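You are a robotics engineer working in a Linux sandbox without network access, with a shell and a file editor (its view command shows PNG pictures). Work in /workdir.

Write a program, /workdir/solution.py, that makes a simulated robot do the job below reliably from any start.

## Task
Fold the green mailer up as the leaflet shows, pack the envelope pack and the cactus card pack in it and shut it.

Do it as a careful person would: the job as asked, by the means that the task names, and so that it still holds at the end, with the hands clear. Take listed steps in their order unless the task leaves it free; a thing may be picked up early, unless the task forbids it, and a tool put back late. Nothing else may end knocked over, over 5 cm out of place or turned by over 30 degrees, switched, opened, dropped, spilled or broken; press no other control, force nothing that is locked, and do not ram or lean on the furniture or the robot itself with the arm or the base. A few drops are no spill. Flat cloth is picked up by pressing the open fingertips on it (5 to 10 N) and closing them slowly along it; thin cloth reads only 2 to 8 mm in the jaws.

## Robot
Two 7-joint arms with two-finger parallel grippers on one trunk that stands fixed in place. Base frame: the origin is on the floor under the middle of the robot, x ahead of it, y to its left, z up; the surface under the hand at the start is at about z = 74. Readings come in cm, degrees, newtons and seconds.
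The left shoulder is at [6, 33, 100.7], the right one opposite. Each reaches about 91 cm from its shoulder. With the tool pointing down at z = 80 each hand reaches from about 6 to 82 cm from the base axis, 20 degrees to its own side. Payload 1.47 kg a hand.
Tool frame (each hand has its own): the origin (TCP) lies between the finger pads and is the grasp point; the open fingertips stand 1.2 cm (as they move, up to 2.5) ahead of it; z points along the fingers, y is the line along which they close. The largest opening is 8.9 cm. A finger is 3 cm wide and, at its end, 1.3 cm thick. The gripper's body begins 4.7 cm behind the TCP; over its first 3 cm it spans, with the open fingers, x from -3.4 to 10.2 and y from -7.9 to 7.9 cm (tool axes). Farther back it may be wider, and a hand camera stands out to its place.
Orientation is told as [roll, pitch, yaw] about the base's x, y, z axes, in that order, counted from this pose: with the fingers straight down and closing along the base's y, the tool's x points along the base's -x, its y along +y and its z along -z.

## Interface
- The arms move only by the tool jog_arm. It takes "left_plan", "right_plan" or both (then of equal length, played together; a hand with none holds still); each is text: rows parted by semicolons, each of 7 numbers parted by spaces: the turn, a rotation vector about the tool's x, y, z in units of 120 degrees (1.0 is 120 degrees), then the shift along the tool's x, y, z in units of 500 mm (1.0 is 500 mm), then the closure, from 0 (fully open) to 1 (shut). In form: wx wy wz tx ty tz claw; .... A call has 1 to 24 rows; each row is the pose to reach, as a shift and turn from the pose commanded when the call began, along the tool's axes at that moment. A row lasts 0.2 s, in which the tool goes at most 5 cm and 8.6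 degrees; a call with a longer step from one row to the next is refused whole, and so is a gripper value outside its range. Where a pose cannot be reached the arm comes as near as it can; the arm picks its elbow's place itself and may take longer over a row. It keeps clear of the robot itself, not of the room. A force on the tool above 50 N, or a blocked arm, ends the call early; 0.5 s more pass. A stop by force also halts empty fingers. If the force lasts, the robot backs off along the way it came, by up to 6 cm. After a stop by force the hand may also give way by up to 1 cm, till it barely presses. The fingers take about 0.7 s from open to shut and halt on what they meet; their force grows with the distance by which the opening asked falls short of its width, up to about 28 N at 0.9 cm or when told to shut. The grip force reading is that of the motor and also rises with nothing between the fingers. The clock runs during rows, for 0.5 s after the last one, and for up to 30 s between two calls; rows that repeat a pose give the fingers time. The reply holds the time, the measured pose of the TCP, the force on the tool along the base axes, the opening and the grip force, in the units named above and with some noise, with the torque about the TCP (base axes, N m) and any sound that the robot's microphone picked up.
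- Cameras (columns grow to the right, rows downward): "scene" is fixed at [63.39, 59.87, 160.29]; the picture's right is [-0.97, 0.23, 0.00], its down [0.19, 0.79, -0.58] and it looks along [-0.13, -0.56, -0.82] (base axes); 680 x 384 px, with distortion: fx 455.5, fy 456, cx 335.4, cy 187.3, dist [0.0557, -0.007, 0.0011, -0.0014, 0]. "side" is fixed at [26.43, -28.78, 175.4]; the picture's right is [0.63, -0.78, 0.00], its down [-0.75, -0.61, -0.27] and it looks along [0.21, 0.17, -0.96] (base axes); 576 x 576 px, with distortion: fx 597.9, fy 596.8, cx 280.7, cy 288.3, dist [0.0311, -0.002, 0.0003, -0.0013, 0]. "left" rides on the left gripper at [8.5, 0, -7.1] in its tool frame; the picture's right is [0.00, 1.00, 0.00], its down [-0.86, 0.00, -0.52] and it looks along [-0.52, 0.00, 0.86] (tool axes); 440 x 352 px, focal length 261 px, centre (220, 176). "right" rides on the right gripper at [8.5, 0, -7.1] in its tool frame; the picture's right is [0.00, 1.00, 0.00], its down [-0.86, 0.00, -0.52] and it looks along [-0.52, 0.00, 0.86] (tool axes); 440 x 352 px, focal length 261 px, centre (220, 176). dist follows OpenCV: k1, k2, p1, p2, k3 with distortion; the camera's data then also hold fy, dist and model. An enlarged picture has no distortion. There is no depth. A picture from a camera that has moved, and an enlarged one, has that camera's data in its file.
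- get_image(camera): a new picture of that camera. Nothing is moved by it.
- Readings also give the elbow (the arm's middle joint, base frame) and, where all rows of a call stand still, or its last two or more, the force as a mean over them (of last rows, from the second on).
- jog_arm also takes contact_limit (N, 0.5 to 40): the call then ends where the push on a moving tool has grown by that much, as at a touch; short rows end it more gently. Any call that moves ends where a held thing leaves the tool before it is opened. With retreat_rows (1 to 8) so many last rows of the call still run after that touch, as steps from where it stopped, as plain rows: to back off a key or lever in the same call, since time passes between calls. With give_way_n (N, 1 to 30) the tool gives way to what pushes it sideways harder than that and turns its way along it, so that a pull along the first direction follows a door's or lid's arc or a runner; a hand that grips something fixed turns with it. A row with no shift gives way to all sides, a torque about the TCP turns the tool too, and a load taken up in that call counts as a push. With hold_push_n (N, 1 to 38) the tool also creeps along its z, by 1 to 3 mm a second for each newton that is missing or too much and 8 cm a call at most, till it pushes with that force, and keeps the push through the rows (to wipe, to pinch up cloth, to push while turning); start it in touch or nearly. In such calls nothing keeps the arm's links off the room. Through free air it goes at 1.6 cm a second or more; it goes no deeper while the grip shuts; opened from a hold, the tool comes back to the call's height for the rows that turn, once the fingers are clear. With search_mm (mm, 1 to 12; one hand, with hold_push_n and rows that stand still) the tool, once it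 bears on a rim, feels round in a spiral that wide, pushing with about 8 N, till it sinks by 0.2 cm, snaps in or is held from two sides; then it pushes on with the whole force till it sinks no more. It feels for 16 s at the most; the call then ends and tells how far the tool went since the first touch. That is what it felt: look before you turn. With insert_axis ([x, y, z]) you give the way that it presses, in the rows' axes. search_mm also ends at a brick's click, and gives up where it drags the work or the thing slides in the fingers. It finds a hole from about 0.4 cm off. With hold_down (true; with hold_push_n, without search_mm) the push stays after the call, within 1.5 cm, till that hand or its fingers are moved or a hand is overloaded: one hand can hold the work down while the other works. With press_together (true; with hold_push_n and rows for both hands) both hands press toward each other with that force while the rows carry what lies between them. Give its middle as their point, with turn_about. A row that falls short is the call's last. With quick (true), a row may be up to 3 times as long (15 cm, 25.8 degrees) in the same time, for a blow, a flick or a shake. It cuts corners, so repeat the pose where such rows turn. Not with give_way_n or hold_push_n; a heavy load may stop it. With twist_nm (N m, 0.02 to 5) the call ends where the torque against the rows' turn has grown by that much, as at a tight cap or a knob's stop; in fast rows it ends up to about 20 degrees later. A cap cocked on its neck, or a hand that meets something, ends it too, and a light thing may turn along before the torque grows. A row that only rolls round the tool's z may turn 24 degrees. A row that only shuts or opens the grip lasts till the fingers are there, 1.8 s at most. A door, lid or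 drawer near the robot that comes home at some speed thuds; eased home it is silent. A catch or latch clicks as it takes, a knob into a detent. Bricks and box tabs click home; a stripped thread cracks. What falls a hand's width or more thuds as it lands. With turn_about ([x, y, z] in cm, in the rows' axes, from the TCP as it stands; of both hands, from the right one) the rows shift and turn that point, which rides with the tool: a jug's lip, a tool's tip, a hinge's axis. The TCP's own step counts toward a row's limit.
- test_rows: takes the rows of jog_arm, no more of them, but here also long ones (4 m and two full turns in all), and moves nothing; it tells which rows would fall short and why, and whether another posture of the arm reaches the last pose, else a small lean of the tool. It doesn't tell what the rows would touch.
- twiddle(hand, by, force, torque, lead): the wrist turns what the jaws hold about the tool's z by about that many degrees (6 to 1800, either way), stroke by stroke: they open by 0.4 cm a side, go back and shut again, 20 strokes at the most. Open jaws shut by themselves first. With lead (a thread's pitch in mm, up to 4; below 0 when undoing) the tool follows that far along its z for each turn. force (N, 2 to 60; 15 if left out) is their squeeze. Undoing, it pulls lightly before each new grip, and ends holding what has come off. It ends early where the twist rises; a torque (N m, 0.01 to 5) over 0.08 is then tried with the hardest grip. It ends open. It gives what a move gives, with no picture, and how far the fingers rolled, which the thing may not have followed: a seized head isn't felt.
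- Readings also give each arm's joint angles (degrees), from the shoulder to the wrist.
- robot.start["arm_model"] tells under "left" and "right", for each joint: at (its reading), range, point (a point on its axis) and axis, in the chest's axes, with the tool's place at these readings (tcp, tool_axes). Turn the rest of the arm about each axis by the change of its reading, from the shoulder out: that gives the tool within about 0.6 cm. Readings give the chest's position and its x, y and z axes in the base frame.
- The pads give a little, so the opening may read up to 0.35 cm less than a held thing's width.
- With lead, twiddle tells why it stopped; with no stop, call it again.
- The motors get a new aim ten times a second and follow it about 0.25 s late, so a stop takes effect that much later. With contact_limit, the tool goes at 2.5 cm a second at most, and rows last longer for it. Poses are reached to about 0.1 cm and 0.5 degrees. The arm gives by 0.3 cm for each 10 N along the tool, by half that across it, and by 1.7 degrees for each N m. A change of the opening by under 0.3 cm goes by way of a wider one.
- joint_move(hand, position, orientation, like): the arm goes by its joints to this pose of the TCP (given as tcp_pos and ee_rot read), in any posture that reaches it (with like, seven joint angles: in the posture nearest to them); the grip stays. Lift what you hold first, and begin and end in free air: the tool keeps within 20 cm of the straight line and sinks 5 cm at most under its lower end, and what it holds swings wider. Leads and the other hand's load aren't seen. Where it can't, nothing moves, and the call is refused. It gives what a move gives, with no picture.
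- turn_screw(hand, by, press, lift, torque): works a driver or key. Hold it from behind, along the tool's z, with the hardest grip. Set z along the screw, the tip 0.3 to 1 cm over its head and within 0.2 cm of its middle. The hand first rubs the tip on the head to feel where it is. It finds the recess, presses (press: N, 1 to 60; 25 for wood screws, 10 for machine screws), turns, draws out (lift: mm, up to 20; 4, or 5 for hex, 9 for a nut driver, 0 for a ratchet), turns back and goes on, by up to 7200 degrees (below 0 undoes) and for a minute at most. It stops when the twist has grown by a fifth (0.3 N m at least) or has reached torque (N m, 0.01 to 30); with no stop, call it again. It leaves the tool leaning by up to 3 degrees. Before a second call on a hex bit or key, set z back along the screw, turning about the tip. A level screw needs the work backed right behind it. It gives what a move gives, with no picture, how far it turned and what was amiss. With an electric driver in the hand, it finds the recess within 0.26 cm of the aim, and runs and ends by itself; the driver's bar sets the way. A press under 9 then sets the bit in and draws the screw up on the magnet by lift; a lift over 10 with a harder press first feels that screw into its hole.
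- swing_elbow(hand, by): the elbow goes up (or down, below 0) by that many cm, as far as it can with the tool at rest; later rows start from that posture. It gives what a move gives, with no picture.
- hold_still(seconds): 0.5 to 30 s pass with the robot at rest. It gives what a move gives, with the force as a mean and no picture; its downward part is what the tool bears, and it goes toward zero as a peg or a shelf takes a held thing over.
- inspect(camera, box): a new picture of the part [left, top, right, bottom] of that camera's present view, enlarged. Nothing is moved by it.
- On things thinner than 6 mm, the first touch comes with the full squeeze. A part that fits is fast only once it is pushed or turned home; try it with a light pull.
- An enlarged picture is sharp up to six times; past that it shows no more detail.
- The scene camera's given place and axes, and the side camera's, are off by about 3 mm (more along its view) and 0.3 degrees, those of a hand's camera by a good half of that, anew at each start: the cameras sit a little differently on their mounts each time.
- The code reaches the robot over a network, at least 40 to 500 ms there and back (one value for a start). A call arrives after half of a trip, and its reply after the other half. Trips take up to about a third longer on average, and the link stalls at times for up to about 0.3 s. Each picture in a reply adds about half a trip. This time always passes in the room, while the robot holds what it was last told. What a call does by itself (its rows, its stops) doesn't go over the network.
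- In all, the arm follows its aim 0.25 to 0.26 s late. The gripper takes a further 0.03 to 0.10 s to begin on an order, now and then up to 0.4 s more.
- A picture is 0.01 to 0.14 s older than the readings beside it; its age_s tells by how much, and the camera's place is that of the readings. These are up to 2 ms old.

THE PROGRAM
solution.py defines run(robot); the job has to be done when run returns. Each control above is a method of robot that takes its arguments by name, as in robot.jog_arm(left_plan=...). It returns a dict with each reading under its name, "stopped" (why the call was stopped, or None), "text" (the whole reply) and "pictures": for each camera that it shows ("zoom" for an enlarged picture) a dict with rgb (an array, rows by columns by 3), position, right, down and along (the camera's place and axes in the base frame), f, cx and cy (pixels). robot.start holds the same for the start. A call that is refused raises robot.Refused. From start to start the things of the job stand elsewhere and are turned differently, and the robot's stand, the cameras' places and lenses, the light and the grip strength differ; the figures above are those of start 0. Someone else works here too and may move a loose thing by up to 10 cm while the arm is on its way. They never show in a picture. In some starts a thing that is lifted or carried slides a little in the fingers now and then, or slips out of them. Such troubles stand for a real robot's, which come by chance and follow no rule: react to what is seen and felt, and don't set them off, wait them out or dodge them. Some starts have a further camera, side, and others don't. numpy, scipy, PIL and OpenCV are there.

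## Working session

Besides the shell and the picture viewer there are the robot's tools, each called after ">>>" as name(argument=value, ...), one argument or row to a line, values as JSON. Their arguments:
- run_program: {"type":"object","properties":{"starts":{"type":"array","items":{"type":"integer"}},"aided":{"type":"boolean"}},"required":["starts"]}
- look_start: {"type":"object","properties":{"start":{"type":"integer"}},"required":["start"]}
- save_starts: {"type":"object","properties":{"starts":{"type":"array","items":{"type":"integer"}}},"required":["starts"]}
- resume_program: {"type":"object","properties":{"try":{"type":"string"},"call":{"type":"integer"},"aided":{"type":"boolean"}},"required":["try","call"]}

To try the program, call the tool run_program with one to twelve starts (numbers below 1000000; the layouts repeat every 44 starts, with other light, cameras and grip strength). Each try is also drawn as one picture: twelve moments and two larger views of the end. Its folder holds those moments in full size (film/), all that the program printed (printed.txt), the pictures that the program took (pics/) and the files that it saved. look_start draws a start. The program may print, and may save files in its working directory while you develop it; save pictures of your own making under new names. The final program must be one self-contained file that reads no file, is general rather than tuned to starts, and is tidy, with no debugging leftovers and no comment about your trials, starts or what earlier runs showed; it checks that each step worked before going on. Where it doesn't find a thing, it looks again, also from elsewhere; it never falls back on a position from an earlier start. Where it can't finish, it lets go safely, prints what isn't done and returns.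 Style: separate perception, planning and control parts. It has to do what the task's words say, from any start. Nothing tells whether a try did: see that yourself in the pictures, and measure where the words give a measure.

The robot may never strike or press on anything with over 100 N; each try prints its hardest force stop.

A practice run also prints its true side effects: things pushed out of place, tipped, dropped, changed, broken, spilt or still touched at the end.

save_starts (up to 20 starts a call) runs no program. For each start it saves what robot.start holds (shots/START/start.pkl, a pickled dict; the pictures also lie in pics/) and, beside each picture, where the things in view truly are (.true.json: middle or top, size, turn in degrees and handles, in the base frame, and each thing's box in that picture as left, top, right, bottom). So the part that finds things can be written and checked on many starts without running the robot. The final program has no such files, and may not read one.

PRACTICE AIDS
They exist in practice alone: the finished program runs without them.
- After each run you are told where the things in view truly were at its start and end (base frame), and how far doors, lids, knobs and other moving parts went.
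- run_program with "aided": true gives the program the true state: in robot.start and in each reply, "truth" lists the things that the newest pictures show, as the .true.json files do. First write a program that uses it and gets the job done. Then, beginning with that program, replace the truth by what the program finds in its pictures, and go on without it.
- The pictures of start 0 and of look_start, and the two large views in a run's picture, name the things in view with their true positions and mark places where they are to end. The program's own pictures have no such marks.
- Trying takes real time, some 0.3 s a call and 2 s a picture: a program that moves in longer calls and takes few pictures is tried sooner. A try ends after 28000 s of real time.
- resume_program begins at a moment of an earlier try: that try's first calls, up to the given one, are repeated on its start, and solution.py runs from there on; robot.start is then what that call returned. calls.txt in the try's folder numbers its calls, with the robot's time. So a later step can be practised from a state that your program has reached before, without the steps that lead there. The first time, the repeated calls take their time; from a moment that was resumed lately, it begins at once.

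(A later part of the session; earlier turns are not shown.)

```bash
cd /workdir; cat dev/f_geo.py; cat dev/f_see.py
```

```text
import collections
import math
import re

import cv2
import numpy as np
from scipy.spatial.transform import Rotation

# ---------------------------------------------------------------- geometry

X, Y, Z = np.eye(3)
TOOL_DOWN = np.diag([-1.0, 1.0, -1.0])
HANDS = ("left", "right")
SIGN = {"left": -1, "right": 1}
RIGHT, BACK, LEFT, FRONT = 0.0, 90.0, 180.0, 270.0
FULL_OPENING = 8.9
TABLE_Z, TABLE_DEPTH, TABLE_WIDTH = 74.0, 60.0, 85.0


def sin(deg):
    return math.sin(math.radians(deg))


def cos(deg):
    return math.cos(math.radians(deg))


def wrap(deg):
    return (deg + 180.0) % 360.0 - 180.0


def direction(bearing):
    return np.array([cos(bearing), sin(bearing), 0.0])


def bearing_of(vector):
    return math.degrees(math.atan2(vector[1], vector[0]))


def rot(axis, deg):
    """Rotation matrix about a unit axis."""
    x, y, z = axis
    k = np.array([[0, -z, y], [z, 0, -x], [-y, x, 0]])
    return np.eye(3) + sin(deg) * k + (1 - cos(deg)) * k @ k


def turn_between(a, b):
    return math.degrees(math.acos(min(1.0, max(-1.0, (np.trace(a.T @ b) - 1) / 2))))


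def tip_ahead(opening):
    """How far the fingertips stand ahead of the TCP; the fingers swing on links."""
    return -1.75 + math.sqrt(4.2 ** 2 - (opening / 2 - 1.45) ** 2) + 0.25 * max(0.0, 1 - opening / 4)


class Pose:
    """A pose of a hand: TCP, tool axes as columns, and the opening of the jaws."""

    def __init__(self, pos, axes, opening):
        self.pos, self.axes, self.opening = np.array(pos, float), axes, opening

    def moved(self, shift):
        return Pose(self.pos + shift, self.axes, self.opening)

    def opened(self, opening):
        return Pose(self.pos, self.axes, opening)

    def back(self, distance):
        return self.moved(-distance * self.axes[:, 2])

    def turned(self, centre, axis, deg):
        turn = rot(axis, deg)
        return Pose(centre + turn @ (self.pos - centre), turn @ self.axes, self.opening)

    def tip(self):
        return self.pos + tip_ahead(self.opening) * self.axes[:, 2]


class Frame:
    """A frame that stands on the table. For the mailer: u right, v to the lid, w up."""

    def __init__(self, x, y, yaw):
        self.origin, self.yaw, self.axes = np.array([x, y, TABLE_Z]), wrap(yaw), rot(Z, yaw)

    def distance(self, other):
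        return float(np.linalg.norm(other.origin - self.origin))

    def shifted(self, shift, turn=0.0):
        return Frame(*(self.origin + shift)[:2], self.yaw + turn)

    def world(self, points):
        return np.asarray(points, float) @ self.axes.T + self.origin

    def local(self, points):
        return (np.asarray(points, float) - self.origin) @ self.axes

    def pose(self, point, camera, lean=0.0, towards=0.0, opening=0.0, at=(0.0, 0.0)):
        """The pose that puts the spot `at` (tool x, y) of the fingertips on `point`.

        The hand's camera sticks out to the bearing `camera`; the hand then leans
        by `lean` degrees from the vertical to the bearing `towards`.
        """
        axes = self.axes @ rot((-sin(towards), cos(towards), 0), lean) @ rot(Z, camera + 180) @ TOOL_DOWN
        return Pose(self.world(point) - axes @ (at[0], at[1], tip_ahead(opening)), axes, opening)


# ---------------------------------------------------------------- the mailer

CARD = 0.15
WALL_V, WALL_H = 5.85, 6.0
EAR_U, SIDE_U, ROLL_U, INNER_U, FLAP_END = 8.85, 9.07, 15.08, 15.56, 21.5
LID_V, TUCK_V, TUCK_END, WING_U = 11.85, 23.35, 28.75, 8.26


def mailer_panels():
    """name: (parent, point on the hinge, hinge axis, outline in the flat blank)."""
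    def both(half):
        return half + [(-u, v) for u, v in half[::-1]]

    panels = {
        "base": (None, None, None, both([(SIDE_U, -WALL_V), (SIDE_U, WALL_V)])),
        "front": ("base", (0, -WALL_V), -X, both([(1.1, -LID_V), (EAR_U, -LID_V), (EAR_U, -WALL_V)])
                  + [(-0.8, -11.05), (0, -10.75), (0.8, -11.05)]),
        "back": ("base", (0, WALL_V), X, both([(EAR_U, WALL_V), (EAR_U, LID_V)])),
        "lid": ("back", (0, LID_V), X, both([(WING_U, LID_V), (WING_U, TUCK_V)])),
        "tuck": ("lid", (0, TUCK_V), X, both([(7.82, TUCK_V), (7.82, 26.7), (7.65, 27.5), (7.2, 28.15),
                                              (6.55, 28.6), (5.75, TUCK_END)])),
    }
    ear = [(EAR_U, 6.05), (13.9, 6.05), (14.35, 6.5), (14.35, 10.1), (11.9, 11.42), (EAR_U, 11.68)]
    wing = [(WING_U, 12.05), (9.1, 12.2), (9.9, 12.55), (10.9, 13.25), (11.9, 14.35), (12.75, 15.65),
            (13.48, 17.0), (13.48, 21.0), (WING_U, 22.85)]
    for side, s in (("left", -1), ("right", 1)):
        for name, parent, hinge, outline in (
                ("front ear", "front", EAR_U, [(u, -v) for u, v in ear]),
                ("back ear", "back", EAR_U, ear),
                ("outer", "base", SIDE_U, [(SIDE_U, -5.92), (ROLL_U, -5.92), (ROLL_U, 5.92), (SIDE_U, 5.92)]),
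                ("top", side + " outer", ROLL_U, [(ROLL_U, -5.65), (INNER_U, -5.65), (INNER_U, 5.65), (ROLL_U, 5.65)]),
                ("inner", side + " top", INNER_U, [(INNER_U, -5.65), (FLAP_END, -5.33), (FLAP_END, 5.33), (INNER_U, 5.65)]),
                ("wing", "lid", WING_U, wing)):
            panels[side + " " + name] = (parent, (s * hinge, 0), -s * Y, [(s * u, v) for u, v in outline])
    return panels


PANELS = mailer_panels()


def folded(angles):
    """name: (rotation, shift) of each panel in the mailer's frame, for these hinge angles."""
    placed = {}
    for name, (parent, point, axis, _) in PANELS.items():
        if parent is None:
            placed[name] = (np.eye(3), np.array([0, 0, CARD / 2]))
        else:
            turn, hinge = rot(axis, angles.get(name, 0.0)), np.array([point[0], point[1], 0.0])
            r, t = placed[parent]
            placed[name] = (r @ turn, t + r @ (hinge - turn @ hinge))
    return placed


def outlines(angles):
    """name: corners of each panel in the mailer's frame, for these hinge angles."""
    return {name: np.array(PANELS[name][3]) @ r[:, :2].T + t for name, (r, t) in folded(angles).items()}


# ---------------------------------------------------------------- the other things

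STAND_U, STAND_V, BOARD_LEAN, BOARD_HEIGHT = 21.0, 9.55, 28.0, 26.5
BOARD_SLOPE = sin(BOARD_LEAN) / cos(BOARD_LEAN)
STAND_FACES = [np.array([(-STAND_U, -STAND_V, CARD), (STAND_U, -STAND_V, CARD), (STAND_U, v, w), (-STAND_U, v, w)])
               for v, w in ((STAND_V, CARD), (BOARD_HEIGHT * BOARD_SLOPE - STAND_V, BOARD_HEIGHT))]

Pack = collections.namedtuple("Pack", "name size colour mark")
PACKS = (Pack("envelope pack", (9.2, 5.8, 1.6), "pink", (3.3, 5.8)),
         Pack("cactus card pack", (8.8, 5.5, 1.8), "white", (8.1, 4.85)))


class Table(collections.namedtuple("Table", "front left")):
    """The table top, by the x of its front edge and the y of its left edge."""

    def margin(self, points):
        """How far inside the table's edges the points lie."""
        x, y = points[..., 0], points[..., 1]
        return np.minimum(np.minimum(x - self.front, self.front + TABLE_DEPTH - x),
                          np.minimum(self.left - y, y - self.left + TABLE_WIDTH))


# ---------------------------------------------------------------- perception

class View:
    """A picture with its camera's place. Colours are counted in parts of the table's colour."""

    def __init__(self, picture, wood=None):
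        self.position = np.array(picture["position"], float)
        self.axes = np.array([picture[name] for name in ("right", "down", "along")], float).T
        self.focal, self.centre = picture["f"], np.array([picture["cx"], picture["cy"]]) - 0.5
        self.rgb = cv2.GaussianBlur(picture["rgb"].astype(np.float32), (0, 0), 0.6) + 1
        self.wood = self._table_colour() if wood is None else wood
        self.rgb /= self.wood

    def _table_colour(self):
        """Of all that lies in front of the robot, the table's wood is the least blue."""
        colours = self.plan(self.rgb, (47, -28), (80, 30), TABLE_Z, 0.5, np.nan).reshape(-1, 3)
        colours = colours[colours[:, 1] > 0.5 * np.nanmedian(colours[:, 1])]
        blue = np.log(colours[:, 2] / colours[:, 0])
        return np.median(colours[abs(blue - np.percentile(blue, 12)) < 0.1], axis=0)

    def project(self, points):
        seen = (points - self.position) @ self.axes
        return self.focal * seen[..., :2] / np.maximum(seen[..., 2:], 1.0) + self.centre

    def on_table(self):
        """Where each pixel's ray meets the table's plane."""
        pixels = np.moveaxis(np.indices(self.rgb.shape[:2])[::-1], 0, -1)
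        rays = np.dstack([(pixels - self.centre) / self.focal, np.ones(pixels.shape[:2])]) @ self.axes.T
        return self.position + rays * (TABLE_Z - self.position[2]) / np.minimum(rays[..., 2:], -1e-3)

    def plan(self, image, low, high, z, step, unseen=0.0):
        """The image as seen from above on the level z: rows along x, columns along y."""
        x, y = np.meshgrid(np.arange(low[0], high[0], step), np.arange(low[1], high[1], step), indexing="ij")
        pixels = self.project(np.dstack([x, y, np.full_like(x, z)])).astype(np.float32)
        return cv2.remap(image, pixels, None, cv2.INTER_LINEAR, borderValue=(unseen,) * 3)

    def green(self):
        """From 1 on green card to -1 on wood. Grey may be an arm that hides the card, so it counts less."""
        red, green, _ = np.moveaxis(self.rgb, -1, 0)
        return np.interp(np.log((green + 0.02) / (red + 0.02)),
                         (0.05, 0.15, 0.27, 0.45), (-1, -0.4, -0.3, 1)).astype(np.float32)

    def paper(self, colour):
        """From 1 on pink or white paper to -1 on wood."""
        red, green, blue = np.log(np.moveaxis(self.rgb, -1, 0))
        if colour == "pink":
            likeness = np.minimum((blue - green - 0.14) / 0.08, (0.08 - green + red) / 0.05)
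        else:
            likeness = np.minimum((blue - red - 0.17) / 0.1, (0.16 - abs(green - red - 0.2)) / 0.08)
        return np.clip(likeness, -1, 1) * (green > -0.9)


def climb(score, start, spread):
    """Seeks the highest score near the start, by sampling from a cloud that shrinks around the best."""
    rng = np.random.default_rng(0)
    mean, cover = np.array(start, float), np.diag(np.square(spread, dtype=float))
    count = 16 + 4 * len(mean)
    weights = np.log(count // 4 + 0.5) - np.log(np.arange(1, count // 4 + 1))
    weights /= weights.sum()
    rate = min(0.55, 2.6 / len(mean))
    for _ in range(round(13 / rate)):
        steps = rng.multivariate_normal(np.zeros(len(mean)), cover, count)
        best = steps[np.argsort([-score(mean + step) for step in steps])[:len(weights)]]
        mean, cover = mean + weights @ best, (1 - rate) * cover + rate * (best.T * weights) @ best
    return mean


class Silhouette:
    """Tells how much of a view's evidence a set of flat faces covers, in square centimetres."""

    def __init__(self, view, evidence, corners, margin):
        self.view = view
        per_cm = view.focal / np.linalg.norm(corners.mean(axis=0) - view.position)
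        pixels, size = view.project(corners), np.array(evidence.shape[::-1])
        self.low = np.clip(pixels.min(axis=0) - margin * per_cm, 0, size - 2).astype(int)
        high = np.clip(pixels.max(axis=0) + margin * per_cm, self.low + 2, size).astype(int)
        crop = evidence[self.low[1]:high[1], self.low[0]:high[0]].astype(np.float32)
        self.evidence = cv2.resize(crop, None, fx=2, fy=2)
        self.per_cm = 2 * per_cm

    def mask(self, faces):
        mask = np.zeros(self.evidence.shape, np.uint8)
        pixels = np.rint(16 * (2 * (self.view.project(np.vstack(faces)) - self.low) + 0.5)).astype(np.int32)
        first = 0
        for face in faces:
            cv2.fillPoly(mask, [pixels[first:first + len(face)]], 1, cv2.LINE_8, 4)
            first += len(face)
        return mask

    def covered(self, faces):
        mask = self.mask(faces)
        return cv2.mean(self.evidence, mask)[0] * cv2.countNonZero(mask) / self.per_cm ** 2

    def misfit(self, faces):
        """The areas that speak for the faces, and against them: wood inside them, or more of the thing beside."""
        mask = self.mask(faces)
        inside = cv2.distanceTransform(mask, cv2.DIST_L2, 3) / self.per_cm
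        outside = cv2.distanceTransform(1 - mask, cv2.DIST_L2, 3) / self.per_cm
        against = (inside > 0.4) & (self.evidence < -0.8) | (outside > 0.4) & (outside < 2) & (self.evidence > 0.5)
        return np.array([((mask > 0) & (self.evidence > 0.5)).sum(), against.sum()]) / self.per_cm ** 2


def find_table(views):
    """Finds the front and left edges, as the first steps in colour on the way out from the middle."""
    def edge(axis, low, high, inward):
        steps = []
        for view in views:
            colour = np.where((view.green()[..., None] > -0.1) | (view.rgb[..., 1:2] < 0.3), np.nan, np.log(view.rgb))
            colour = np.moveaxis(view.plan(colour.astype(np.float32), low, high, TABLE_Z, 0.2, np.nan), axis, 0)
            steps.append(np.abs(colour[4:] - colour[:-4]).max(axis=2))
        steps = np.hstack(steps)
        rise = np.array([np.median(row[row >= 0]) if (row >= 0).sum() > 25 else 0.0 for row in steps])
        strong = np.flatnonzero(rise > max(0.11, 0.4 * rise.max()))
        if not len(strong):
            return None
        first = strong[-1] if inward > 0 else strong[0]
        return low[axis] + 0.2 * (strong[abs(strong - first) < 6].mean() + 2)

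    front = edge(0, (19, -28), (52, 31), 1)
    left = front and edge(1, (front + 1, 28), (front + 45, 64), -1)
    return Table(front, left) if left else None


def find_stand(views, table, guess, spread):
    """The frame of the leaflet's stand, or None."""
    def faces(place):
        frame = Frame(*place)
        return [frame.world(face) for face in STAND_FACES]

    start = (*guess.origin[:2], guess.yaw)
    tests = [Silhouette(view, np.where(view.green() > 0, -0.4, view.paper("white"))
                        * (table.margin(view.on_table()) > 1.5), np.vstack(faces(start)), 3 * spread) for view in views]
    place = climb(lambda p: sum(test.covered(faces(p)) for test in tests), start, (spread, spread, 1.5 * spread))
    agree, against = sum(test.misfit(faces(place)) for test in tests)
    return Frame(*place) if agree > 60 and against < 0.4 * agree else None


def find_blank(views):
    """A rough frame of the flat blank, wherever it lies."""
    low, high = (-10, -60), (115, 90)
    evidence = sum(view.plan(cv2.blur(view.green(), (4, 4)), low, high, TABLE_Z, 1.0) for view in views)
    best = (-np.inf, None)
    for yaw in range(0, 360, 6):
        shape = np.zeros((61, 61), np.float32)
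        for face in outlines({}).values():
            cv2.fillPoly(shape, [np.rint(8 * (face @ rot(Z, yaw).T + 30)[:, 1::-1]).astype(np.int32)], 1, cv2.LINE_8, 3)
        _, score, _, (column, row) = cv2.minMaxLoc(cv2.matchTemplate(evidence, shape, cv2.TM_CCORR) / shape.sum())
        best = max(best, (score, Frame(low[0] + row + 30, low[1] + column + 30, yaw)), key=lambda pair: pair[0])
    return best[1]


def fit_mailer(views, guess, angles, unsure, spread):
    """The mailer's frame and hinge angles that explain the views best, and the share that they don't explain.

    `unsure` names the hinges that may differ from `angles`, and by about how much.
    """
    def faces(values):
        frame = Frame(*values[:3])
        return [frame.world(face) for face in outlines({**angles, **dict(zip(unsure, values[3:]))}).values()]

    def score(values):
        shape = faces(values)
        return sum(test.covered(shape) for test in tests) - 0.3 * np.square((values - start) / spreads).sum()

    start = np.array([*guess.origin[:2], guess.yaw, *(angles.get(name, 0.0) for name in unsure)])
    spreads = np.array([spread, spread, 3 * spread, *unsure.values()])
    tests = [Silhouette(view, view.green(), np.vstack(faces(start)), 4 + 2 * spread) for view in views]
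    values = climb(score, start, spreads)
    agree, against = sum(test.misfit(faces(values)) for test in tests)
    return Frame(*values[:3]), {**angles, **dict(zip(unsure, values[3:]))}, against / agree if agree > 60 else 1.0


def find_pack(view, pack, low, high, lift=0.0):
    """The frame of a pack that lies flat between those corners, by the mark on its top; or None."""
    step, z = 0.1, TABLE_Z + lift + pack.size[2]
    light = view.plan(view.rgb[..., 1], low, high, z, step)
    likely = view.plan(view.paper(pack.colour), low, high, z, step) > 0
    count, labels, stats, _ = cv2.connectedComponentsWithStats(cv2.morphologyEx(
        likely.astype(np.uint8), cv2.MORPH_OPEN, np.ones((2, 2), np.uint8), anchor=(0, 0)))
    best = (1.0, None)
    for label in range(1, count):
        if 0.35 < stats[label, cv2.CC_STAT_AREA] * step ** 2 / np.prod(pack.mark) < 2:
            mark = (labels == label) & likely
            mark &= light > 0.72 * np.median(light[mark])
            (x, y), (a, b), yaw = cv2.minAreaRect(np.argwhere(mark).astype(np.float32))
            for size, turn in (((a, b), 0), ((b, a), 90)):
                error = np.abs(np.array(size) * step + step - pack.mark).max()
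                if error < best[0]:
                    best = (error, Frame(low[0] + x * step, low[1] + y * step, yaw + turn))
    return best[1]
```

```bash
cd /workdir; for f in ctl plan st walls e13 e15; do echo "#### $f"; cat dev/$f.py; done
```

```text
#### ctl


# ---------------------------------------------------------------- control

ROW_TIME, ROWS_PER_CALL = 0.2, 24
SHOULDERS = {"left": np.array([6.0, 33.0, 100.7]), "right": np.array([6.0, -33.0, 100.7])}
WRIST_BEHIND = 24.5


class Failed(Exception):
    """A step didn't work."""


def other(hand):
    return HANDS[1 - HANDS.index(hand)]


def blend(a, b, share):
    turn = Rotation.from_matrix(a.axes.T @ b.axes).as_rotvec()
    return Pose(a.pos + share * (b.pos - a.pos), a.axes @ Rotation.from_rotvec(share * turn).as_matrix(),
                a.opening + share * (b.opening - a.opening))


def lean_and_bearing(axes):
    """Splits an orientation into its lean (a rotation vector) and the camera's bearing."""
    normal = np.cross(-Z, axes[:, 2])
    size = np.linalg.norm(normal)
    lean = normal * math.atan2(size, -axes[2, 2]) / max(size, 1e-9)
    camera = Rotation.from_rotvec(-lean).apply(axes[:, 0])
    return lean, math.degrees(math.atan2(camera[1], camera[0]))


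def arm_bearing(hand, pose):
    reach = pose.pos - WRIST_BEHIND * pose.axes[:, 2] - SHOULDERS[hand]
    return math.degrees(math.atan2(reach[1], reach[0]))


def wrist_twist(hand, pose):
    """About what the last joint has to turn for this pose; it can't pass 180 degrees."""
    return wrap(lean_and_bearing(pose.axes)[1] - arm_bearing(hand, pose))


class Arms:
    """Plays lists of poses on the two arms and keeps track of what they were last told."""

    def __init__(self, robot):
        self.robot, self.reading = robot, robot.start
        self.aim = {hand: self.measured(hand) for hand in HANDS}
        self.fixes = dict.fromkeys(HANDS, 0)
        self.heard = ""

    def measured(self, hand):
        axes = Rotation.from_euler("xyz", self.reading[hand + "_ee_rot"], degrees=True).as_matrix() @ TOOL_DOWN
        return Pose(self.reading[hand + "_tcp_pos"], axes, min(FULL_OPENING, self.reading[hand + "_grip_width"]))

    def force(self, hand):
        return np.array(self.reading.get(hand + "_mean force", self.reading[hand + "_ft_force"]), float)

    def wait(self, seconds):
        self.reading = self.robot.hold_still(seconds=seconds)

    def move(self, paths, speed=20.0, spin=40.0, carrying=False, **options):
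        """Takes each hand through its poses (cm/s, degrees/s). Returns why it stopped early, or None."""
        rows = self._rows(paths, speed * ROW_TIME, spin * ROW_TIME)
        self.heard = ""
        while rows:
            count = 1
            while count < min(len(rows), ROWS_PER_CALL) and self._in_range(rows[count]):
                count += 1
            stop = self._call(rows[:count], options)
            if stop and "left the tool" in stop and not carrying:
                # Fingertips that only pressed on the card count as holding it.
                done = re.search(r"row (\d+)", stop)
                rest = rows[min(count, int(done.group(1))) - 1 if done else count - 1:]
                rows = self._rows({hand: [row[hand] for row in rest] for hand in paths},
                                  speed * ROW_TIME, spin * ROW_TIME)
            elif stop:
                return stop
            else:
                rows = rows[count:]
        return None

    def go(self, hand, *poses, **options):
        """Moves one hand where nothing should stop it."""
        stop = self.move({hand: poses}, **options)
        if stop:
            raise Failed(f"the {hand} arm was stopped: {stop}")

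    def _rows(self, paths, step, turn):
        rows, last = [], {hand: self.aim[hand] for hand in paths}
        for goals in zip(*paths.values()):
            goal = dict(zip(paths, goals))
            count = max(1, *(math.ceil(max(np.linalg.norm(goal[h].pos - last[h].pos) / step,
                                           turn_between(goal[h].axes, last[h].axes) / turn) - 1e-3) for h in paths))
            rows += [{h: blend(last[h], goal[h], (i + 1) / count) for h in paths} for i in range(count)]
            last = goal
        return rows

    def _in_range(self, row):
        return all(np.linalg.norm(pose.pos - self.aim[hand].pos) < 49
                   and turn_between(pose.axes, self.aim[hand].axes) < 118 for hand, pose in row.items())

    def _row_text(self, hand, pose):
        start = self.aim[hand]
        turn = Rotation.from_matrix(start.axes.T @ pose.axes).as_rotvec(degrees=True) / 120
        shift = start.axes.T @ (pose.pos - start.pos) / 50
        closure = min(1.0, max(0.0, 1 - pose.opening / FULL_OPENING))
        return " ".join(f"{value:.5f}" for value in (*turn, *shift, closure))

    def _call(self, rows, options):
        plans = {hand + "_plan": "; ".join(self._row_text(hand, row[hand]) for row in rows) for hand in rows[0]}
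        self.reading = self.robot.jog_arm(**plans, **options)
        self.heard += self.reading["text"]
        stop = self.reading["stopped"]
        for hand, goal in rows[-1].items():
            now = self.measured(hand).opened(goal.opening)
            short = (f"{hand} hand out of reach" in self.reading["text"]
                     and (np.linalg.norm(now.pos - goal.pos) > 1.5 or turn_between(now.axes, goal.axes) > 4))
            if stop or short or "hold_push_n" in options:
                self.aim[hand], self.fixes[hand] = now, 0
                if short and not stop and "hold_push_n" not in options:
                    stop = "out of reach"
            elif np.linalg.norm(self.force(hand)) < 2 and self.fixes[hand] < 6:
                # After a stop the commanded pose is known only roughly; free moves pin it down again.
                self.fixes[hand] += 1
                self.aim[hand] = blend(goal, now, 1 / self.fixes[hand])
            else:
                self.aim[hand] = goal
        return stop

    def swing(self, hand, goal):
        """Poses on the straight way to the goal, turned the way round that the wrist allows."""
        start = self.aim[hand]
        (lean0, bearing), (lean1, _) = lean_and_bearing(start.axes), lean_and_bearing(goal.axes)
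        joint = self.reading[hand + "_joint angles"][6] * (1 if hand == "left" else -1)
        twist = wrist_twist(hand, start)
        if np.linalg.norm(lean0) < 0.7:
            twist = joint + wrap(twist - joint)
        turn = wrist_twist(hand, goal) - twist + wrap(arm_bearing(hand, goal) - arm_bearing(hand, start))
        count = max(1, math.ceil(max(np.linalg.norm(goal.pos - start.pos) / 4.8,
                                     (math.hypot(turn, math.degrees(np.linalg.norm(lean1 - lean0)))) / 7.8)))
        return [Pose(start.pos + s * (goal.pos - start.pos),
                     Rotation.from_rotvec(lean0 + s * (lean1 - lean0)).as_matrix()
                     @ rot(Z, bearing + s * turn + 180) @ TOOL_DOWN,
                     start.opening + s * (goal.opening - start.opening)) for s in np.arange(1, count + 1) / count]

    def travel(self, hand, goal, height):
        """Goes up to that height, over to the goal and down to it."""
        start = self.aim[hand]
        if start.pos[2] < height - 0.5:
            self.go(hand, start.moved(Z * (height - start.pos[2])), speed=24)
        above = goal.moved(Z * max(0.0, height - goal.pos[2]))
        self.go(hand, *self.swing(hand, above), goal, speed=24.5, spin=42.5)

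    def touch(self, hand, goal, limit=3.0, speed=1.2):
        """Creeps toward the goal; tells whether something was met on the way."""
        return bool(self.move({hand: [goal]}, speed=speed, contact_limit=limit))

    def press(self, hand, newtons, depth=1.5):
        """Lowers the fingertips on what is under them and leans on it. Returns the pose of first touch."""
        if not self.touch(hand, self.aim[hand].moved(-Z * depth)):
            raise Failed(f"the {hand} hand found nothing to press on")
        touched = self.measured(hand)
        for _ in range(4):
            missing = newtons - self.force(hand)[2]
            if abs(missing) < 0.25 * newtons:
                break
            deeper = self.aim[hand].moved(-Z * 0.026 * missing)
            self.go(hand, deeper, deeper, deeper, speed=1.2)
        return touched
#### plan


# ---------------------------------------------------------------- planning

RIGHT, BACK, LEFT, FRONT = 0.0, 90.0, 180.0, 270.0
OVERFOLD = 141.0


def direction(bearing):
    return np.array([cos(bearing), sin(bearing), 0.0])


def wall_push(box, bearing, along, out, up, lean):
    """A shut finger that comes from the side `bearing`, with its leading edge `out` from the middle."""
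    point = out * direction(bearing) + along * direction(bearing + 90) + up * Z
    return box.pose(point, bearing, lean, bearing, at=(-1.5, 0))


def wall_arc(box, bearing, along, angles, radius=4.7):
    """The finger's way on the outside of the front or back wall as that turns through the angles."""
    return [wall_push(box, bearing, along, WALL_V + radius * cos(a) + CARD / 2 * sin(a),
                      CARD / 2 + radius * sin(a) - CARD / 2 * cos(a), np.interp(a, (30, 70, 115, 141, 160), (25, 42, 24, 24, 20)))
            for a in angles]


def under_the_lid(box, along):
    """From beside the overhanging tuck flap, up under the lid and in to the back wall."""
    return [wall_push(box, BACK, along, *spot) for spot in (
        (32.0, 4.0, 55), (32.0, -2.3, 55), (26.2, -2.3, 55), (26.0, 1.5, 58), (24.0, 8.0, 65), (20.0, 10.5, 68),
        (15.9, 9.8, 66), (12.3, 7.8, 58), (9.8, 5.9, 48))]


SIGN = {"left": -1, "right": 1}
FINGER = np.array([(x, y * half, -back) for x in (-1.5, 1.5) for y in (-1, 1)
                   for half, back in ((0.65, 0.0), (1.25, 0.9), (1.25, 2.5))])


def mirrored(side, bearing):
    """Bearings are given for the mailer's right side."""
    return bearing if side == "right" else 180 - bearing


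def against(box, angles, panel, spot, camera, lean, towards, gap=0.0):
    """A shut finger whose flank lies on the outer face of a panel, at that spot of the flat blank."""
    turn, shift = folded(angles)[panel]
    outward = -turn[:, 2]
    axes = box.axes.T @ box.pose((0, 0, 0), camera, lean, towards).axes
    standoff = -(FINGER @ axes.T @ outward).min() + CARD / 2 + gap
    return box.pose(turn[:, :2] @ spot + shift + standoff * outward, camera, lean, towards)


def ear_push(box, angles, side, end, angle, gap=0.0):
    name = f"{side} {end} ear"
    if end == "front":
        spot, camera, lean, towards = (EAR_U + 3.4, -8.8), -30.0, 10.0, 10.0
    else:
        spot = (EAR_U + np.interp(angle, (0, 90), (4.2, 3.2)), 8.7)
        camera = towards = np.interp(angle, (0, 60, 150), (0, -25, -58))
        lean = np.interp(angle, (0, 60, 150), (44, 42, 30))
    return against(box, {**angles, name: angle}, name, (SIGN[side] * spot[0], spot[1]),
                   mirrored(side, camera), lean, mirrored(side, towards), gap)


def wall_grip(box, side, opening=0.0):
    """The jaws across the front wall, near that side's end of it."""
    outward = mirrored(side, RIGHT)
    return box.pose((SIGN[side] * 4.3, -WALL_V, 3.0), outward, 26, outward, 1.5).opened(opening)


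def rocked(box, pose, side, angle):
    """A pose carried along as the box is rocked about the foot of that side."""
    foot, turn = box.world((SIGN[side] * SIDE_U, 0, 0)), rot(box.axes[:, 1], SIGN[side] * angle)
    return Pose(foot + turn @ (pose.pos - foot), turn @ pose.axes, pose.opening)


def flap_pose(box, side, out, up, lean, opening, finger):
    """The jaws across a side flap; the place is that of the tip of the "inner" or the "outer" finger."""
    sign = SIGN[side]
    upright = box.pose((0, 0, 0), BACK, 6, FRONT).axes
    axes = rot(box.axes[:, 1], sign * lean) @ upright
    edge = sign * (opening / 2 if finger == "outer" else -opening / 2 - 0.65)
    return Pose(box.world((sign * out, -2.6, up)) - axes @ (0, edge, tip_ahead(opening)), axes, opening)


def flap_lift(box, side):
    return [flap_pose(box, side, *spot, "inner") for spot in (
        (24.0, 1.9, 35, 0), (19.4, 1.9, 35, 0), (18.2, 4.5, 42, 0), (16.0, 6.8, 50, 1.5), (13.0, 8.0, 55, 4.0))]


def flap_roll(box, side):
    return [flap_pose(box, side, *spot, "outer") for spot in (
        (12.3, 3.8, 58, 4.6), (9.35, 3.8, 58, 4.6), (9.3, 4.2, 30, 4.0), (9.3, 3.6, 10, 3.6), (9.3, 2.6, 0, 2.4),
        (9.3, 2.4, 0, 1.2))]
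#### st
def drag(A,goal):
    for k in range(6):
        B=true_frame(A); turn=wrap(goal.yaw-B.yaw); print('drag',B.origin,B.yaw)
        if abs(turn)<5 and np.linalg.norm(B.origin-goal.origin)<.8: return B
        at=(0,17.5,CARD) if abs(turn)>25 else (0,9,CARD)
        share=min(1,50/max(abs(turn),1))
        mid=Frame(*(B.origin+share*(goal.origin-B.origin)),B.yaw+share*turn)
        cam=min((90,270),key=lambda c:abs(wrist_twist('left',B.pose(at,c+turn*share*.7))))
        p=B.pose(at,cam,opening=FULL_OPENING)
        A.travel('left',p.moved(Z*.6),80); A.press('left',10); dz=A.aim['left'].pos[2]-p.pos[2]
        path=[]
        for s in np.linspace(0,1,7)[1:]:
            G=Frame(*(B.origin+s*share*(goal.origin-B.origin)),B.yaw+s*share*turn)
            path.append(Pose(p.pos+1.15*(G.pose(at,cam,opening=FULL_OPENING).pos-p.pos)+Z*dz,rot(Z,1.4*s*share*turn)@p.axes,FULL_OPENING))
        print(A.move({'left':path},speed=5,spin=25,hold_push_n=10))
        A.go('left',A.aim['left'].moved(Z*3))
    return true_frame(A)

def back_wall(A):
    B=true_frame(A)
    path=under_the_lid(B,2)
    A.travel('left',path[0],92)
    hold=B.pose((-2,-4.9,CARD),FRONT,32,FRONT,6.0,at=(1.5,0))
    A.travel('right',hold.moved(Z*.8),90); A.press('right',16); show(A,B,'hold',joints=True)
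    for p in path[1:]:
        A.go('left',p,speed=10); show(A,B,'lid',['left'])
    for a in ((70,80,90),(100,110,120),(130,136,141,141,141)):
        A.go('left',*wall_arc(B,BACK,2,a),speed=6); show(A,B,'arc%d'%a[-1])
    A.wait(20)
    A.go('left',*wall_arc(B,BACK,2,(130,110,90,75)),wall_push(B,BACK,2,13,5,42),speed=10); show(A,B,'back')
    A.go('right',A.aim['right'].moved(Z*3),A.aim['right'].moved(B.axes@(0,-12,10)))
    A.go('left',wall_push(B,BACK,2,22,10,42))

UP = {'back': 81, 'front': 90}
def park(A,h,B):
    A.travel(h,B.pose((SIGN[h]*26,-3,22),mirrored(h,RIGHT)),102)
def front_wall(A):
    B=true_frame(A)
    hold=B.pose((9.5,1.4,CARD),FRONT,6,FRONT,FULL_OPENING)
    A.travel('left',hold.moved(Z*.8),103); A.press('left',22); show(A,B,'hold',joints=True)
    u=3
    A.travel('right',wall_push(B,FRONT,-u,13.0,.8,0),88)
    for k in range(2):
        A.go('right',wall_push(B,FRONT,-u,12.8+.5*k,.6,0),speed=8)
        t=A.press('right',0); z=B.local(t.tip())[2]; show(A,B,'down',['right'])
        print(A.move({'right':[wall_push(B,FRONT,-u,11.55-.15*k,z,0)]*3},speed=2.5,hold_push_n=2)); show(A,B,'slid')
        r=5.65-.15*k
        A.go('right',*[wall_push(B,FRONT,-u,WALL_V+r*cos(a),z+r*sin(a),0) for a in range(5,46,5)],speed=4); show(A,B,'arc')
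        A.go('right',wall_push(B,FRONT,-u,13.5,4,0),speed=8); show(A,B,'off',['right'])
    u=-6
    A.go('right',wall_push(B,FRONT,u,14,2.5,25),wall_push(B,FRONT,u,13,1.6,25),wall_push(B,FRONT,u,10.4,1.6,25),speed=6); show(A,B,'under',['right'])
    for a in ((30,45,60),(70,80,90,100,110,120),(130,136,141,141,141)):
        A.go('right',*wall_arc(B,FRONT,u,a),speed=6); show(A,B,'arc%d'%a[-1],['right'])
    A.wait(20); show(A,B,'held')
    A.go('right',*wall_arc(B,FRONT,u,(130,110,90,75)),wall_push(B,FRONT,u,13,5,42),speed=10); show(A,B,'back',['right'])
    A.go('left',A.aim['left'].moved(Z*12))
    A.travel('right',Frame(35,-30,74,0).pose((0,0,22),270),96)
def carry(A,G):
    B=true_frame(A)
    grip=lambda F,o:F.pose((2,-WALL_V,3),RIGHT,opening=1.5).opened(o)
    A.travel('left',grip(B,4),92); A.go('left',grip(B,0)); show(A,B,'gripped',['left'])
    A.go('left',*[grip(Frame(*(B.origin+s*(G.origin-B.origin)),B.yaw+s*wrap(G.yaw-B.yaw)),0) for s in np.linspace(0,1,7)[1:]],speed=12,spin=30)
    A.go('left',grip(G,4)); A.go('left',grip(G,4).moved(Z*8)); show(A,G,'carried',['left'])
def grip_wall(A,B,h):
    g=wall_grip(B,h,4); A.travel(h,g.moved(-6*g.axes[:,2]),95); A.go(h,g,speed=10); A.go(h,g.opened(0)); show(A,B,'grip',[h],True)
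def release(A,B,h):
    g=A.aim[h].opened(4); A.go(h,g); A.go(h,g.moved(-7*g.axes[:,2]))
def ears(A,B,h):
    for end in ('back','front'):
        first=ear_push(B,UP,h,end,0,1.2)
        A.travel(h,first.moved(-8*first.axes[:,2]),90); A.go(h,first,speed=12)
        A.go(h,*[ear_push(B,UP,h,end,a) for a in (0,20,40,60,80,100,120,135,150,150,150)],speed=8); show(A,B,end+' ear',[h],True)
        p=ear_push(B,UP,h,end,80); A.go(h,*[ear_push(B,UP,h,end,a) for a in (120,100,80)],p.moved(-8*p.axes[:,2]),speed=12); show(A,B,'off',[h])
def flap(A,B,h):
    o=other(h); g=A.aim[o]; lift=flap_lift(B,h)
    A.travel(h,lift[0].moved(Z*5),92); A.go(h,lift[0],speed=8)
    A.go(o,rocked(B,g,o,11),speed=5,spin=15); show(A,B,'rocked')
    A.go(h,lift[1],speed=8); show(A,B,'under',[h])
    A.move({h:[lift[2]],o:[g]},speed=5,spin=15); show(A,B,'down')
    for p in lift[3:]+flap_roll(B,h):
        A.go(h,p,speed=6,spin=30); show(A,B,'flap',[h])
    snap(A,B,span=16)
    A.go(h,flap_pose(B,h,9.05,2.4,0,0.5,'outer').opened(0)); A.wait(.5); show(A,B,'pinch')
    A.go(h,A.aim[h].opened(3)); A.go(h,A.aim[h].moved(Z*8)); show(A,B,'off',[h])
    snap(A,B,span=16)
#### walls
def chain_push(B,along,hinge,angle,radius,lean):
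    return wall_push(B,BACK,along,hinge+radius*cos(angle),radius*sin(angle),lean)
def back_wall(A):
    B=true_frame(A); u=-2
    path=[wall_push(B,BACK,u,*s) for s in ((32,4,55),(32,-2.3,55),(26.2,-2.3,55),(26,1.5,58),(24,9,68),(20.5,10.2,72))]
    A.travel('left',path[0],92)
    hold=B.pose((2,-8.3,CARD),FRONT,32,FRONT,6.0,at=(1.5,0))
    A.travel('right',hold.moved(Z*.8),90); A.press('right',14); show(A,B,'hold',['right'])
    A.go('left',*path[1:],speed=10); show(A,B,'lid',['left'])
    tip=lambda a:chain_push(B,u,-WALL_V,a,np.interp(a,(21,70,88),(28.2,27.8,27.5)),np.interp(a,(21,45,70,88),(72,72,58,52)))
    for a in ((28,35,42,49,56,63,70),(76,82,88)):
        A.go('left',*map(tip,a),speed=14); show(A,B,'tip',['left'])
    A.go('left',*map(tip,(80,70,60,50,40,30)),wall_push(B,BACK,u,19.4,8.6,64),speed=16); show(A,B,'down',['left'])
    inner=hold.moved(B.axes@(0,4.1,0))
    A.go('right',hold.moved(Z*2.5),inner.moved(Z*2.5),inner.moved(Z*.9),speed=7); show(A,B,'free',['right'])
    A.press('right',15); show(A,B,'hold',['right'],True)
    up=lambda a:chain_push(B,u,WALL_V,a,np.interp(a,(32,100),(16,16.6)),np.interp(a,(32,60,100),(64,64,50)))
    for a in ((40,50,60,70),(80,90,100)):
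        A.go('left',*map(up,a),speed=10); show(A,B,'up',['left'])
    A.go('left',chain_push(B,u,WALL_V,97,10,44),*wall_arc(B,BACK,u,(95,)),speed=8); show(A,B,'slid',['left'])
    for a in ((100,110,120),(130,136,141,141,141)):
        A.go('left',*wall_arc(B,BACK,u,a),speed=6); show(A,B,'arc%d'%a[-1],['left'])
    A.wait(20); show(A,B,'held')
    A.go('left',*wall_arc(B,BACK,u,(130,110,90,75)),wall_push(B,BACK,u,13,5,42),speed=10); show(A,B,'back',['left'])
    A.go('right',A.aim['right'].moved(Z*3),A.aim['right'].moved(B.axes@(0,-10,12)))
    A.go('left',wall_push(B,BACK,u,22,10,42))
def front_wall(A):
    B=true_frame(A); u=-6
    A.travel('right',wall_push(B,FRONT,u,14,1.6,25),88)
    hold=B.pose((9.5,1.4,CARD),FRONT,6,FRONT,FULL_OPENING)
    A.travel('left',hold.moved(Z*.8),103); A.press('left',18); show(A,B,'hold',['left'],joints=True)
    A.go('right',wall_push(B,FRONT,u,10.4,1.6,25),speed=6); show(A,B,'under',['right'])
    for a in ((30,45,60),(70,80,90,100,110,120),(130,136,141,141,141)):
        A.go('right',*wall_arc(B,FRONT,u,a),speed=6); show(A,B,'arc%d'%a[-1],['right'])
    A.wait(20); show(A,B,'held')
    A.go('right',*wall_arc(B,FRONT,u,(130,110,90,75)),wall_push(B,FRONT,u,13,5,42),speed=10); show(A,B,'back',['right'])
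    A.go('left',A.aim['left'].moved(Z*12))
    A.travel('right',Frame(35,-30,74,0).pose((0,0,22),270),96)
#### e13
def front_wall(A):
    B=true_frame(A); u=-6
    A.travel('right',wall_push(B,FRONT,u,14,1.6,25),88)
    hold=B.pose((9.5,2.0,CARD),FRONT,9,FRONT,FULL_OPENING)
    A.travel('left',hold.moved(Z*.8),103); A.press('left',18); show(A,B,'hold',['left'],joints=True)
    A.go('right',wall_push(B,FRONT,u,10.4,1.6,25),speed=6)
    for a in ((30,45,60,70,80,90,100,110,120,130,141),(150,156,161,161,161)):
        A.go('right',*wall_arc(B,FRONT,u,a),speed=6 if a[0]<100 else 2); show(A,B,'arc%d'%a[-1],['right'])
    A.wait(25); show(A,B,'held')
    A.go('right',*wall_arc(B,FRONT,u,(150,130,110,90,75)),wall_push(B,FRONT,u,13,5,42),speed=10); show(A,B,'back',['right'])
    A.go('left',A.aim['left'].moved(Z*12))
    A.travel('right',Frame(35,-30,74,0).pose((0,0,22),270),96)
def ears(A,B,h):
    for end in ('back','front'):
        a0=(0,) if end=='back' else (-40,-20,0)
        first=ear_push(B,UP,h,end,a0[0],1.2)
        A.travel(h,first.moved(-8*first.axes[:,2]),90); A.go(h,first,speed=12)
        A.go(h,*[ear_push(B,UP,h,end,a) for a in a0+(20,40,60,80,100,120,135,150,150,150)],speed=8); show(A,B,end+' ear',[h])
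        p=ear_push(B,UP,h,end,80); A.go(h,*[ear_push(B,UP,h,end,a) for a in (120,100,80)],p.moved(-8*p.axes[:,2]),speed=12)
def ear_grip(B,h,bw,ear,opening):
    turn,shift=folded({'back':bw,h+' back ear':ear})[h+' back ear']
    spot=turn[:,:2]@(SIGN[h]*(EAR_U+3.8),WALL_V+2.4)+shift
    out=mirrored(h,270+90-ear)
    up=B.pose(folded({'back':90,h+' back ear':ear})[h+' back ear'][0][:,:2]@(SIGN[h]*(EAR_U+3.8),WALL_V+2.4)+folded({'back':90,h+' back ear':ear})[h+' back ear'][1],out,15,out,1.0)
    return tipped(B,up,90-bw).opened(opening)
def ear_hold(A,B,h):
    p=ear_grip(B,h,68,72,4)
    A.travel(h,p.moved(-5*p.axes[:,2]),92); A.go(h,p,speed=8); A.go(h,p.opened(0)); show(A,B,'ear',[h],True)
    A.go(h,*[ear_grip(B,h,a,e,0) for a,e in ((74,66),(81,60),(87,55))],speed=4); show(A,B,'upright',[h])
    A.press(h,9); show(A,B,'pressed',[h])
def roll(A,B,h):
    A.go(h,*[arc(B,h,*s) for s in ((40,0),(55,.5),(70,2),(83,3.6),(95,4.6))],speed=6); show(A,B,'up')
    for p in flap_roll(B,h)[1:]:
        A.go(h,p,speed=6,spin=30); show(A,B,'flap')
        if np.linalg.norm(A.force(h))>8: break
    else:
        A.go(h,flap_pose(B,h,9.05,2.4,0,0.5,'outer').opened(0)); show(A,B,'pinch')
    A.robot.inspect(camera=other(h),box=[0,0,440,352])
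    A.go(h,A.aim[h].opened(3)); A.go(h,A.aim[h].moved(Z*8)); show(A,B,'off',[h])
    snap(A,B,span=14)
#### e15
def fly(A,h,goal,via=(),high=106):
    start=A.aim[h]
    if start.pos[2]<high-3: A.go(h,start.moved(Z*(high-start.pos[2])).opened(start.opening),speed=24.5)
    first=(list(via)+[goal])[0]; above=first.moved(Z*max(0,high-first.pos[2])); s=SIGN[h]; t=A.reading['t']; q0=np.round(A.reading[h+'_joint angles'])
    like=[s*arm_bearing(h,above),10,0,120,0,55,-s*wrist_twist(h,above)]
    A.reading=A.robot.joint_move(hand=h,position=list(above.pos),orientation=list(Rotation.from_matrix(above.axes@TOOL_DOWN).as_euler('xyz',degrees=True)),like=like)
    A.aim[h]=above.opened(A.aim[h].opening); m=A.measured(h)
    if abs(A.reading[h+'_joint angles'][6])>150 or note(A): print('  fly',h,q0,np.round(A.reading[h+'_joint angles']),'%.1fs err %.2f %.1f'%(A.reading['t']-t,np.linalg.norm(m.pos-above.pos),turn_between(m.axes,above.axes)),note(A))
    A.go(h,*via,goal,speed=24.5)
def park(A,h,B=None):
    fly(A,h,Frame(34,-SIGN[h]*36,74,0).pose((0,0,30),-SIGN[h]*60,opening=A.aim[h].opening))
def grip_wall(A,B,h):
    g=wall_grip(B,h,4); fly(A,h,g.moved(-6*g.axes[:,2])); A.go(h,g,speed=10); A.go(h,g.opened(0)); show(A,B,'grip',[h],True)
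def ears(A,B,h):
    for end in ('back','front'):
        a0=(0,) if end=='back' else (-30,-15,0)
        first=ear_push(B,UP,h,end,a0[0],1.2); near=first.moved(-8*first.axes[:,2])
        fly(A,h,near) if end=='back' else A.travel(h,near,90)
        A.go(h,first,speed=12)
        A.go(h,*[ear_push(B,UP,h,end,a) for a in a0+(20,40,60,80,100,120,135,150,150,150)],speed=8); show(A,B,end+' ear',[h],True)
        p=ear_push(B,UP,h,end,80); A.go(h,*[ear_push(B,UP,h,end,a) for a in (120,100,80)],p.moved(-8*p.axes[:,2]),speed=12)
def flap_pose(box, side, out, up, lean, opening, finger, v=-2.8):
    sign = SIGN[side]
    axes = rot(box.axes[:, 1], sign * lean) @ box.pose((0, 0, 0), BACK, 7, FRONT).axes
    edge = sign * (opening / 2 if finger == "outer" else -opening / 2 - 0.65)
    return Pose(box.world((sign * out, v, up)) - axes @ (0, edge, tip_ahead(opening)), axes, opening)
def rocked(box, pose, side, angle, foot):
    foot, turn = box.world((SIGN[side] * foot, 0, 0)), rot(box.axes[:, 1], SIGN[side] * angle)
    return Pose(foot + turn @ (pose.pos - foot), turn @ pose.axes, pose.opening)
def at_flap(B,h,r,n,rock,wall,finger,opening=4.2,lean=58):
    a=rock+wall
    return flap_pose(B,h,-SIDE_U+2*SIDE_U*cos(rock)+r*cos(a)-n*sin(a),2*SIDE_U*sin(rock)+r*sin(a)+n*cos(a),lean,opening,finger)
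def flap(A,B,h,foot):
    o=other(h); g=A.aim[o]; R=25
    fly(A,h,at_flap(B,h,15.5,-1.5,R,0,'inner'))
    A.go(o,*[rocked(B,g,o,a,foot) for a in (8,16,R)],speed=5,spin=20); show(A,B,'rocked')
    A.go(h,*[at_flap(B,h,r,n,R,0,'inner') for r,n in ((10.3,-1.5),(10,.8),(8.4,3))],speed=8); show(A,B,'tilt',[h])
    A.go(h,*[at_flap(B,h,r,n,R,0,'inner') for r,n in ((6.4,3.85),(4.6,3.85))],speed=8); show(A,B,'fold',[h])
    A.move({o:[rocked(B,g,o,a,foot) for a in (R,16,8,0)],h:[at_flap(B,h,5,0,a,w,'outer') for a,w in ((R,10),(16,24),(8,38),(0,52))]},speed=6,spin=20); show(A,B,'down')
    A.go(h,*[at_flap(B,h,r,-.1,0,w,'outer',op) for r,w,op in ((4.7,65,4.2),(4.3,78,4.4),(3.9,88,4.6))],speed=6); show(A,B,'up',[h],True)
    for p in flap_roll(B,h)[2:]:
        A.go(h,p,speed=6,spin=30); show(A,B,'flap',[h])
        if np.linalg.norm(A.force(h))>8: break
    else:
        A.go(h,flap_pose(B,h,9.1,1.0,0,0.5,'outer').opened(0)); show(A,B,'pinch',joints=True)
def move_pack(A,name,to,h='right',height=0):
    truth(A.robot.get_image(camera='scene')); t=TRUTH[name]; P=Frame(*t['centre'][:2],74,t['yaw'])
    cam=min((0,180),key=lambda c:max(abs(wrist_twist(h,F.pose((0,0,0),c))) for F in (P,to))) if not height else 180
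    lean=12 if height else 0; cam0=min((0,180),key=lambda c:abs(wrap(P.yaw+c-150))) if height else cam
    g=P.pose((0,0,.35+lean*.026),cam0,lean,cam0,opening=t['size'][1]); fly(A,h,g.opened(FULL_OPENING).moved(Z*4)); A.go(h,g.opened(FULL_OPENING),speed=8); A.go(h,g.opened(0)); show(A,P,'pack',[h])
    p=to.pose((0,0,.35+lean*.026+height),cam,lean,cam,opening=t['size'][1]).opened(0)
    A.travel(h,p.moved(Z*.7),88); A.touch(h,p.moved(-Z*.5)); show(A,to,'put',[h]); A.go(h,A.aim[h].opened(t['size'][1]+1.6)); A.go(h,A.aim[h].moved(Z*9))
def ear_hold(A,B,h):
    p=ear_grip(B,h,70,74,4)
    fly(A,h,p.moved(-5*p.axes[:,2])); A.go(h,p,speed=8); A.go(h,p.opened(0))
    A.go(h,*[ear_grip(B,h,a,74,0) for a in (78,87)],speed=4)
    A.press(h,9); show(A,B,'pressed',[h],True)
```

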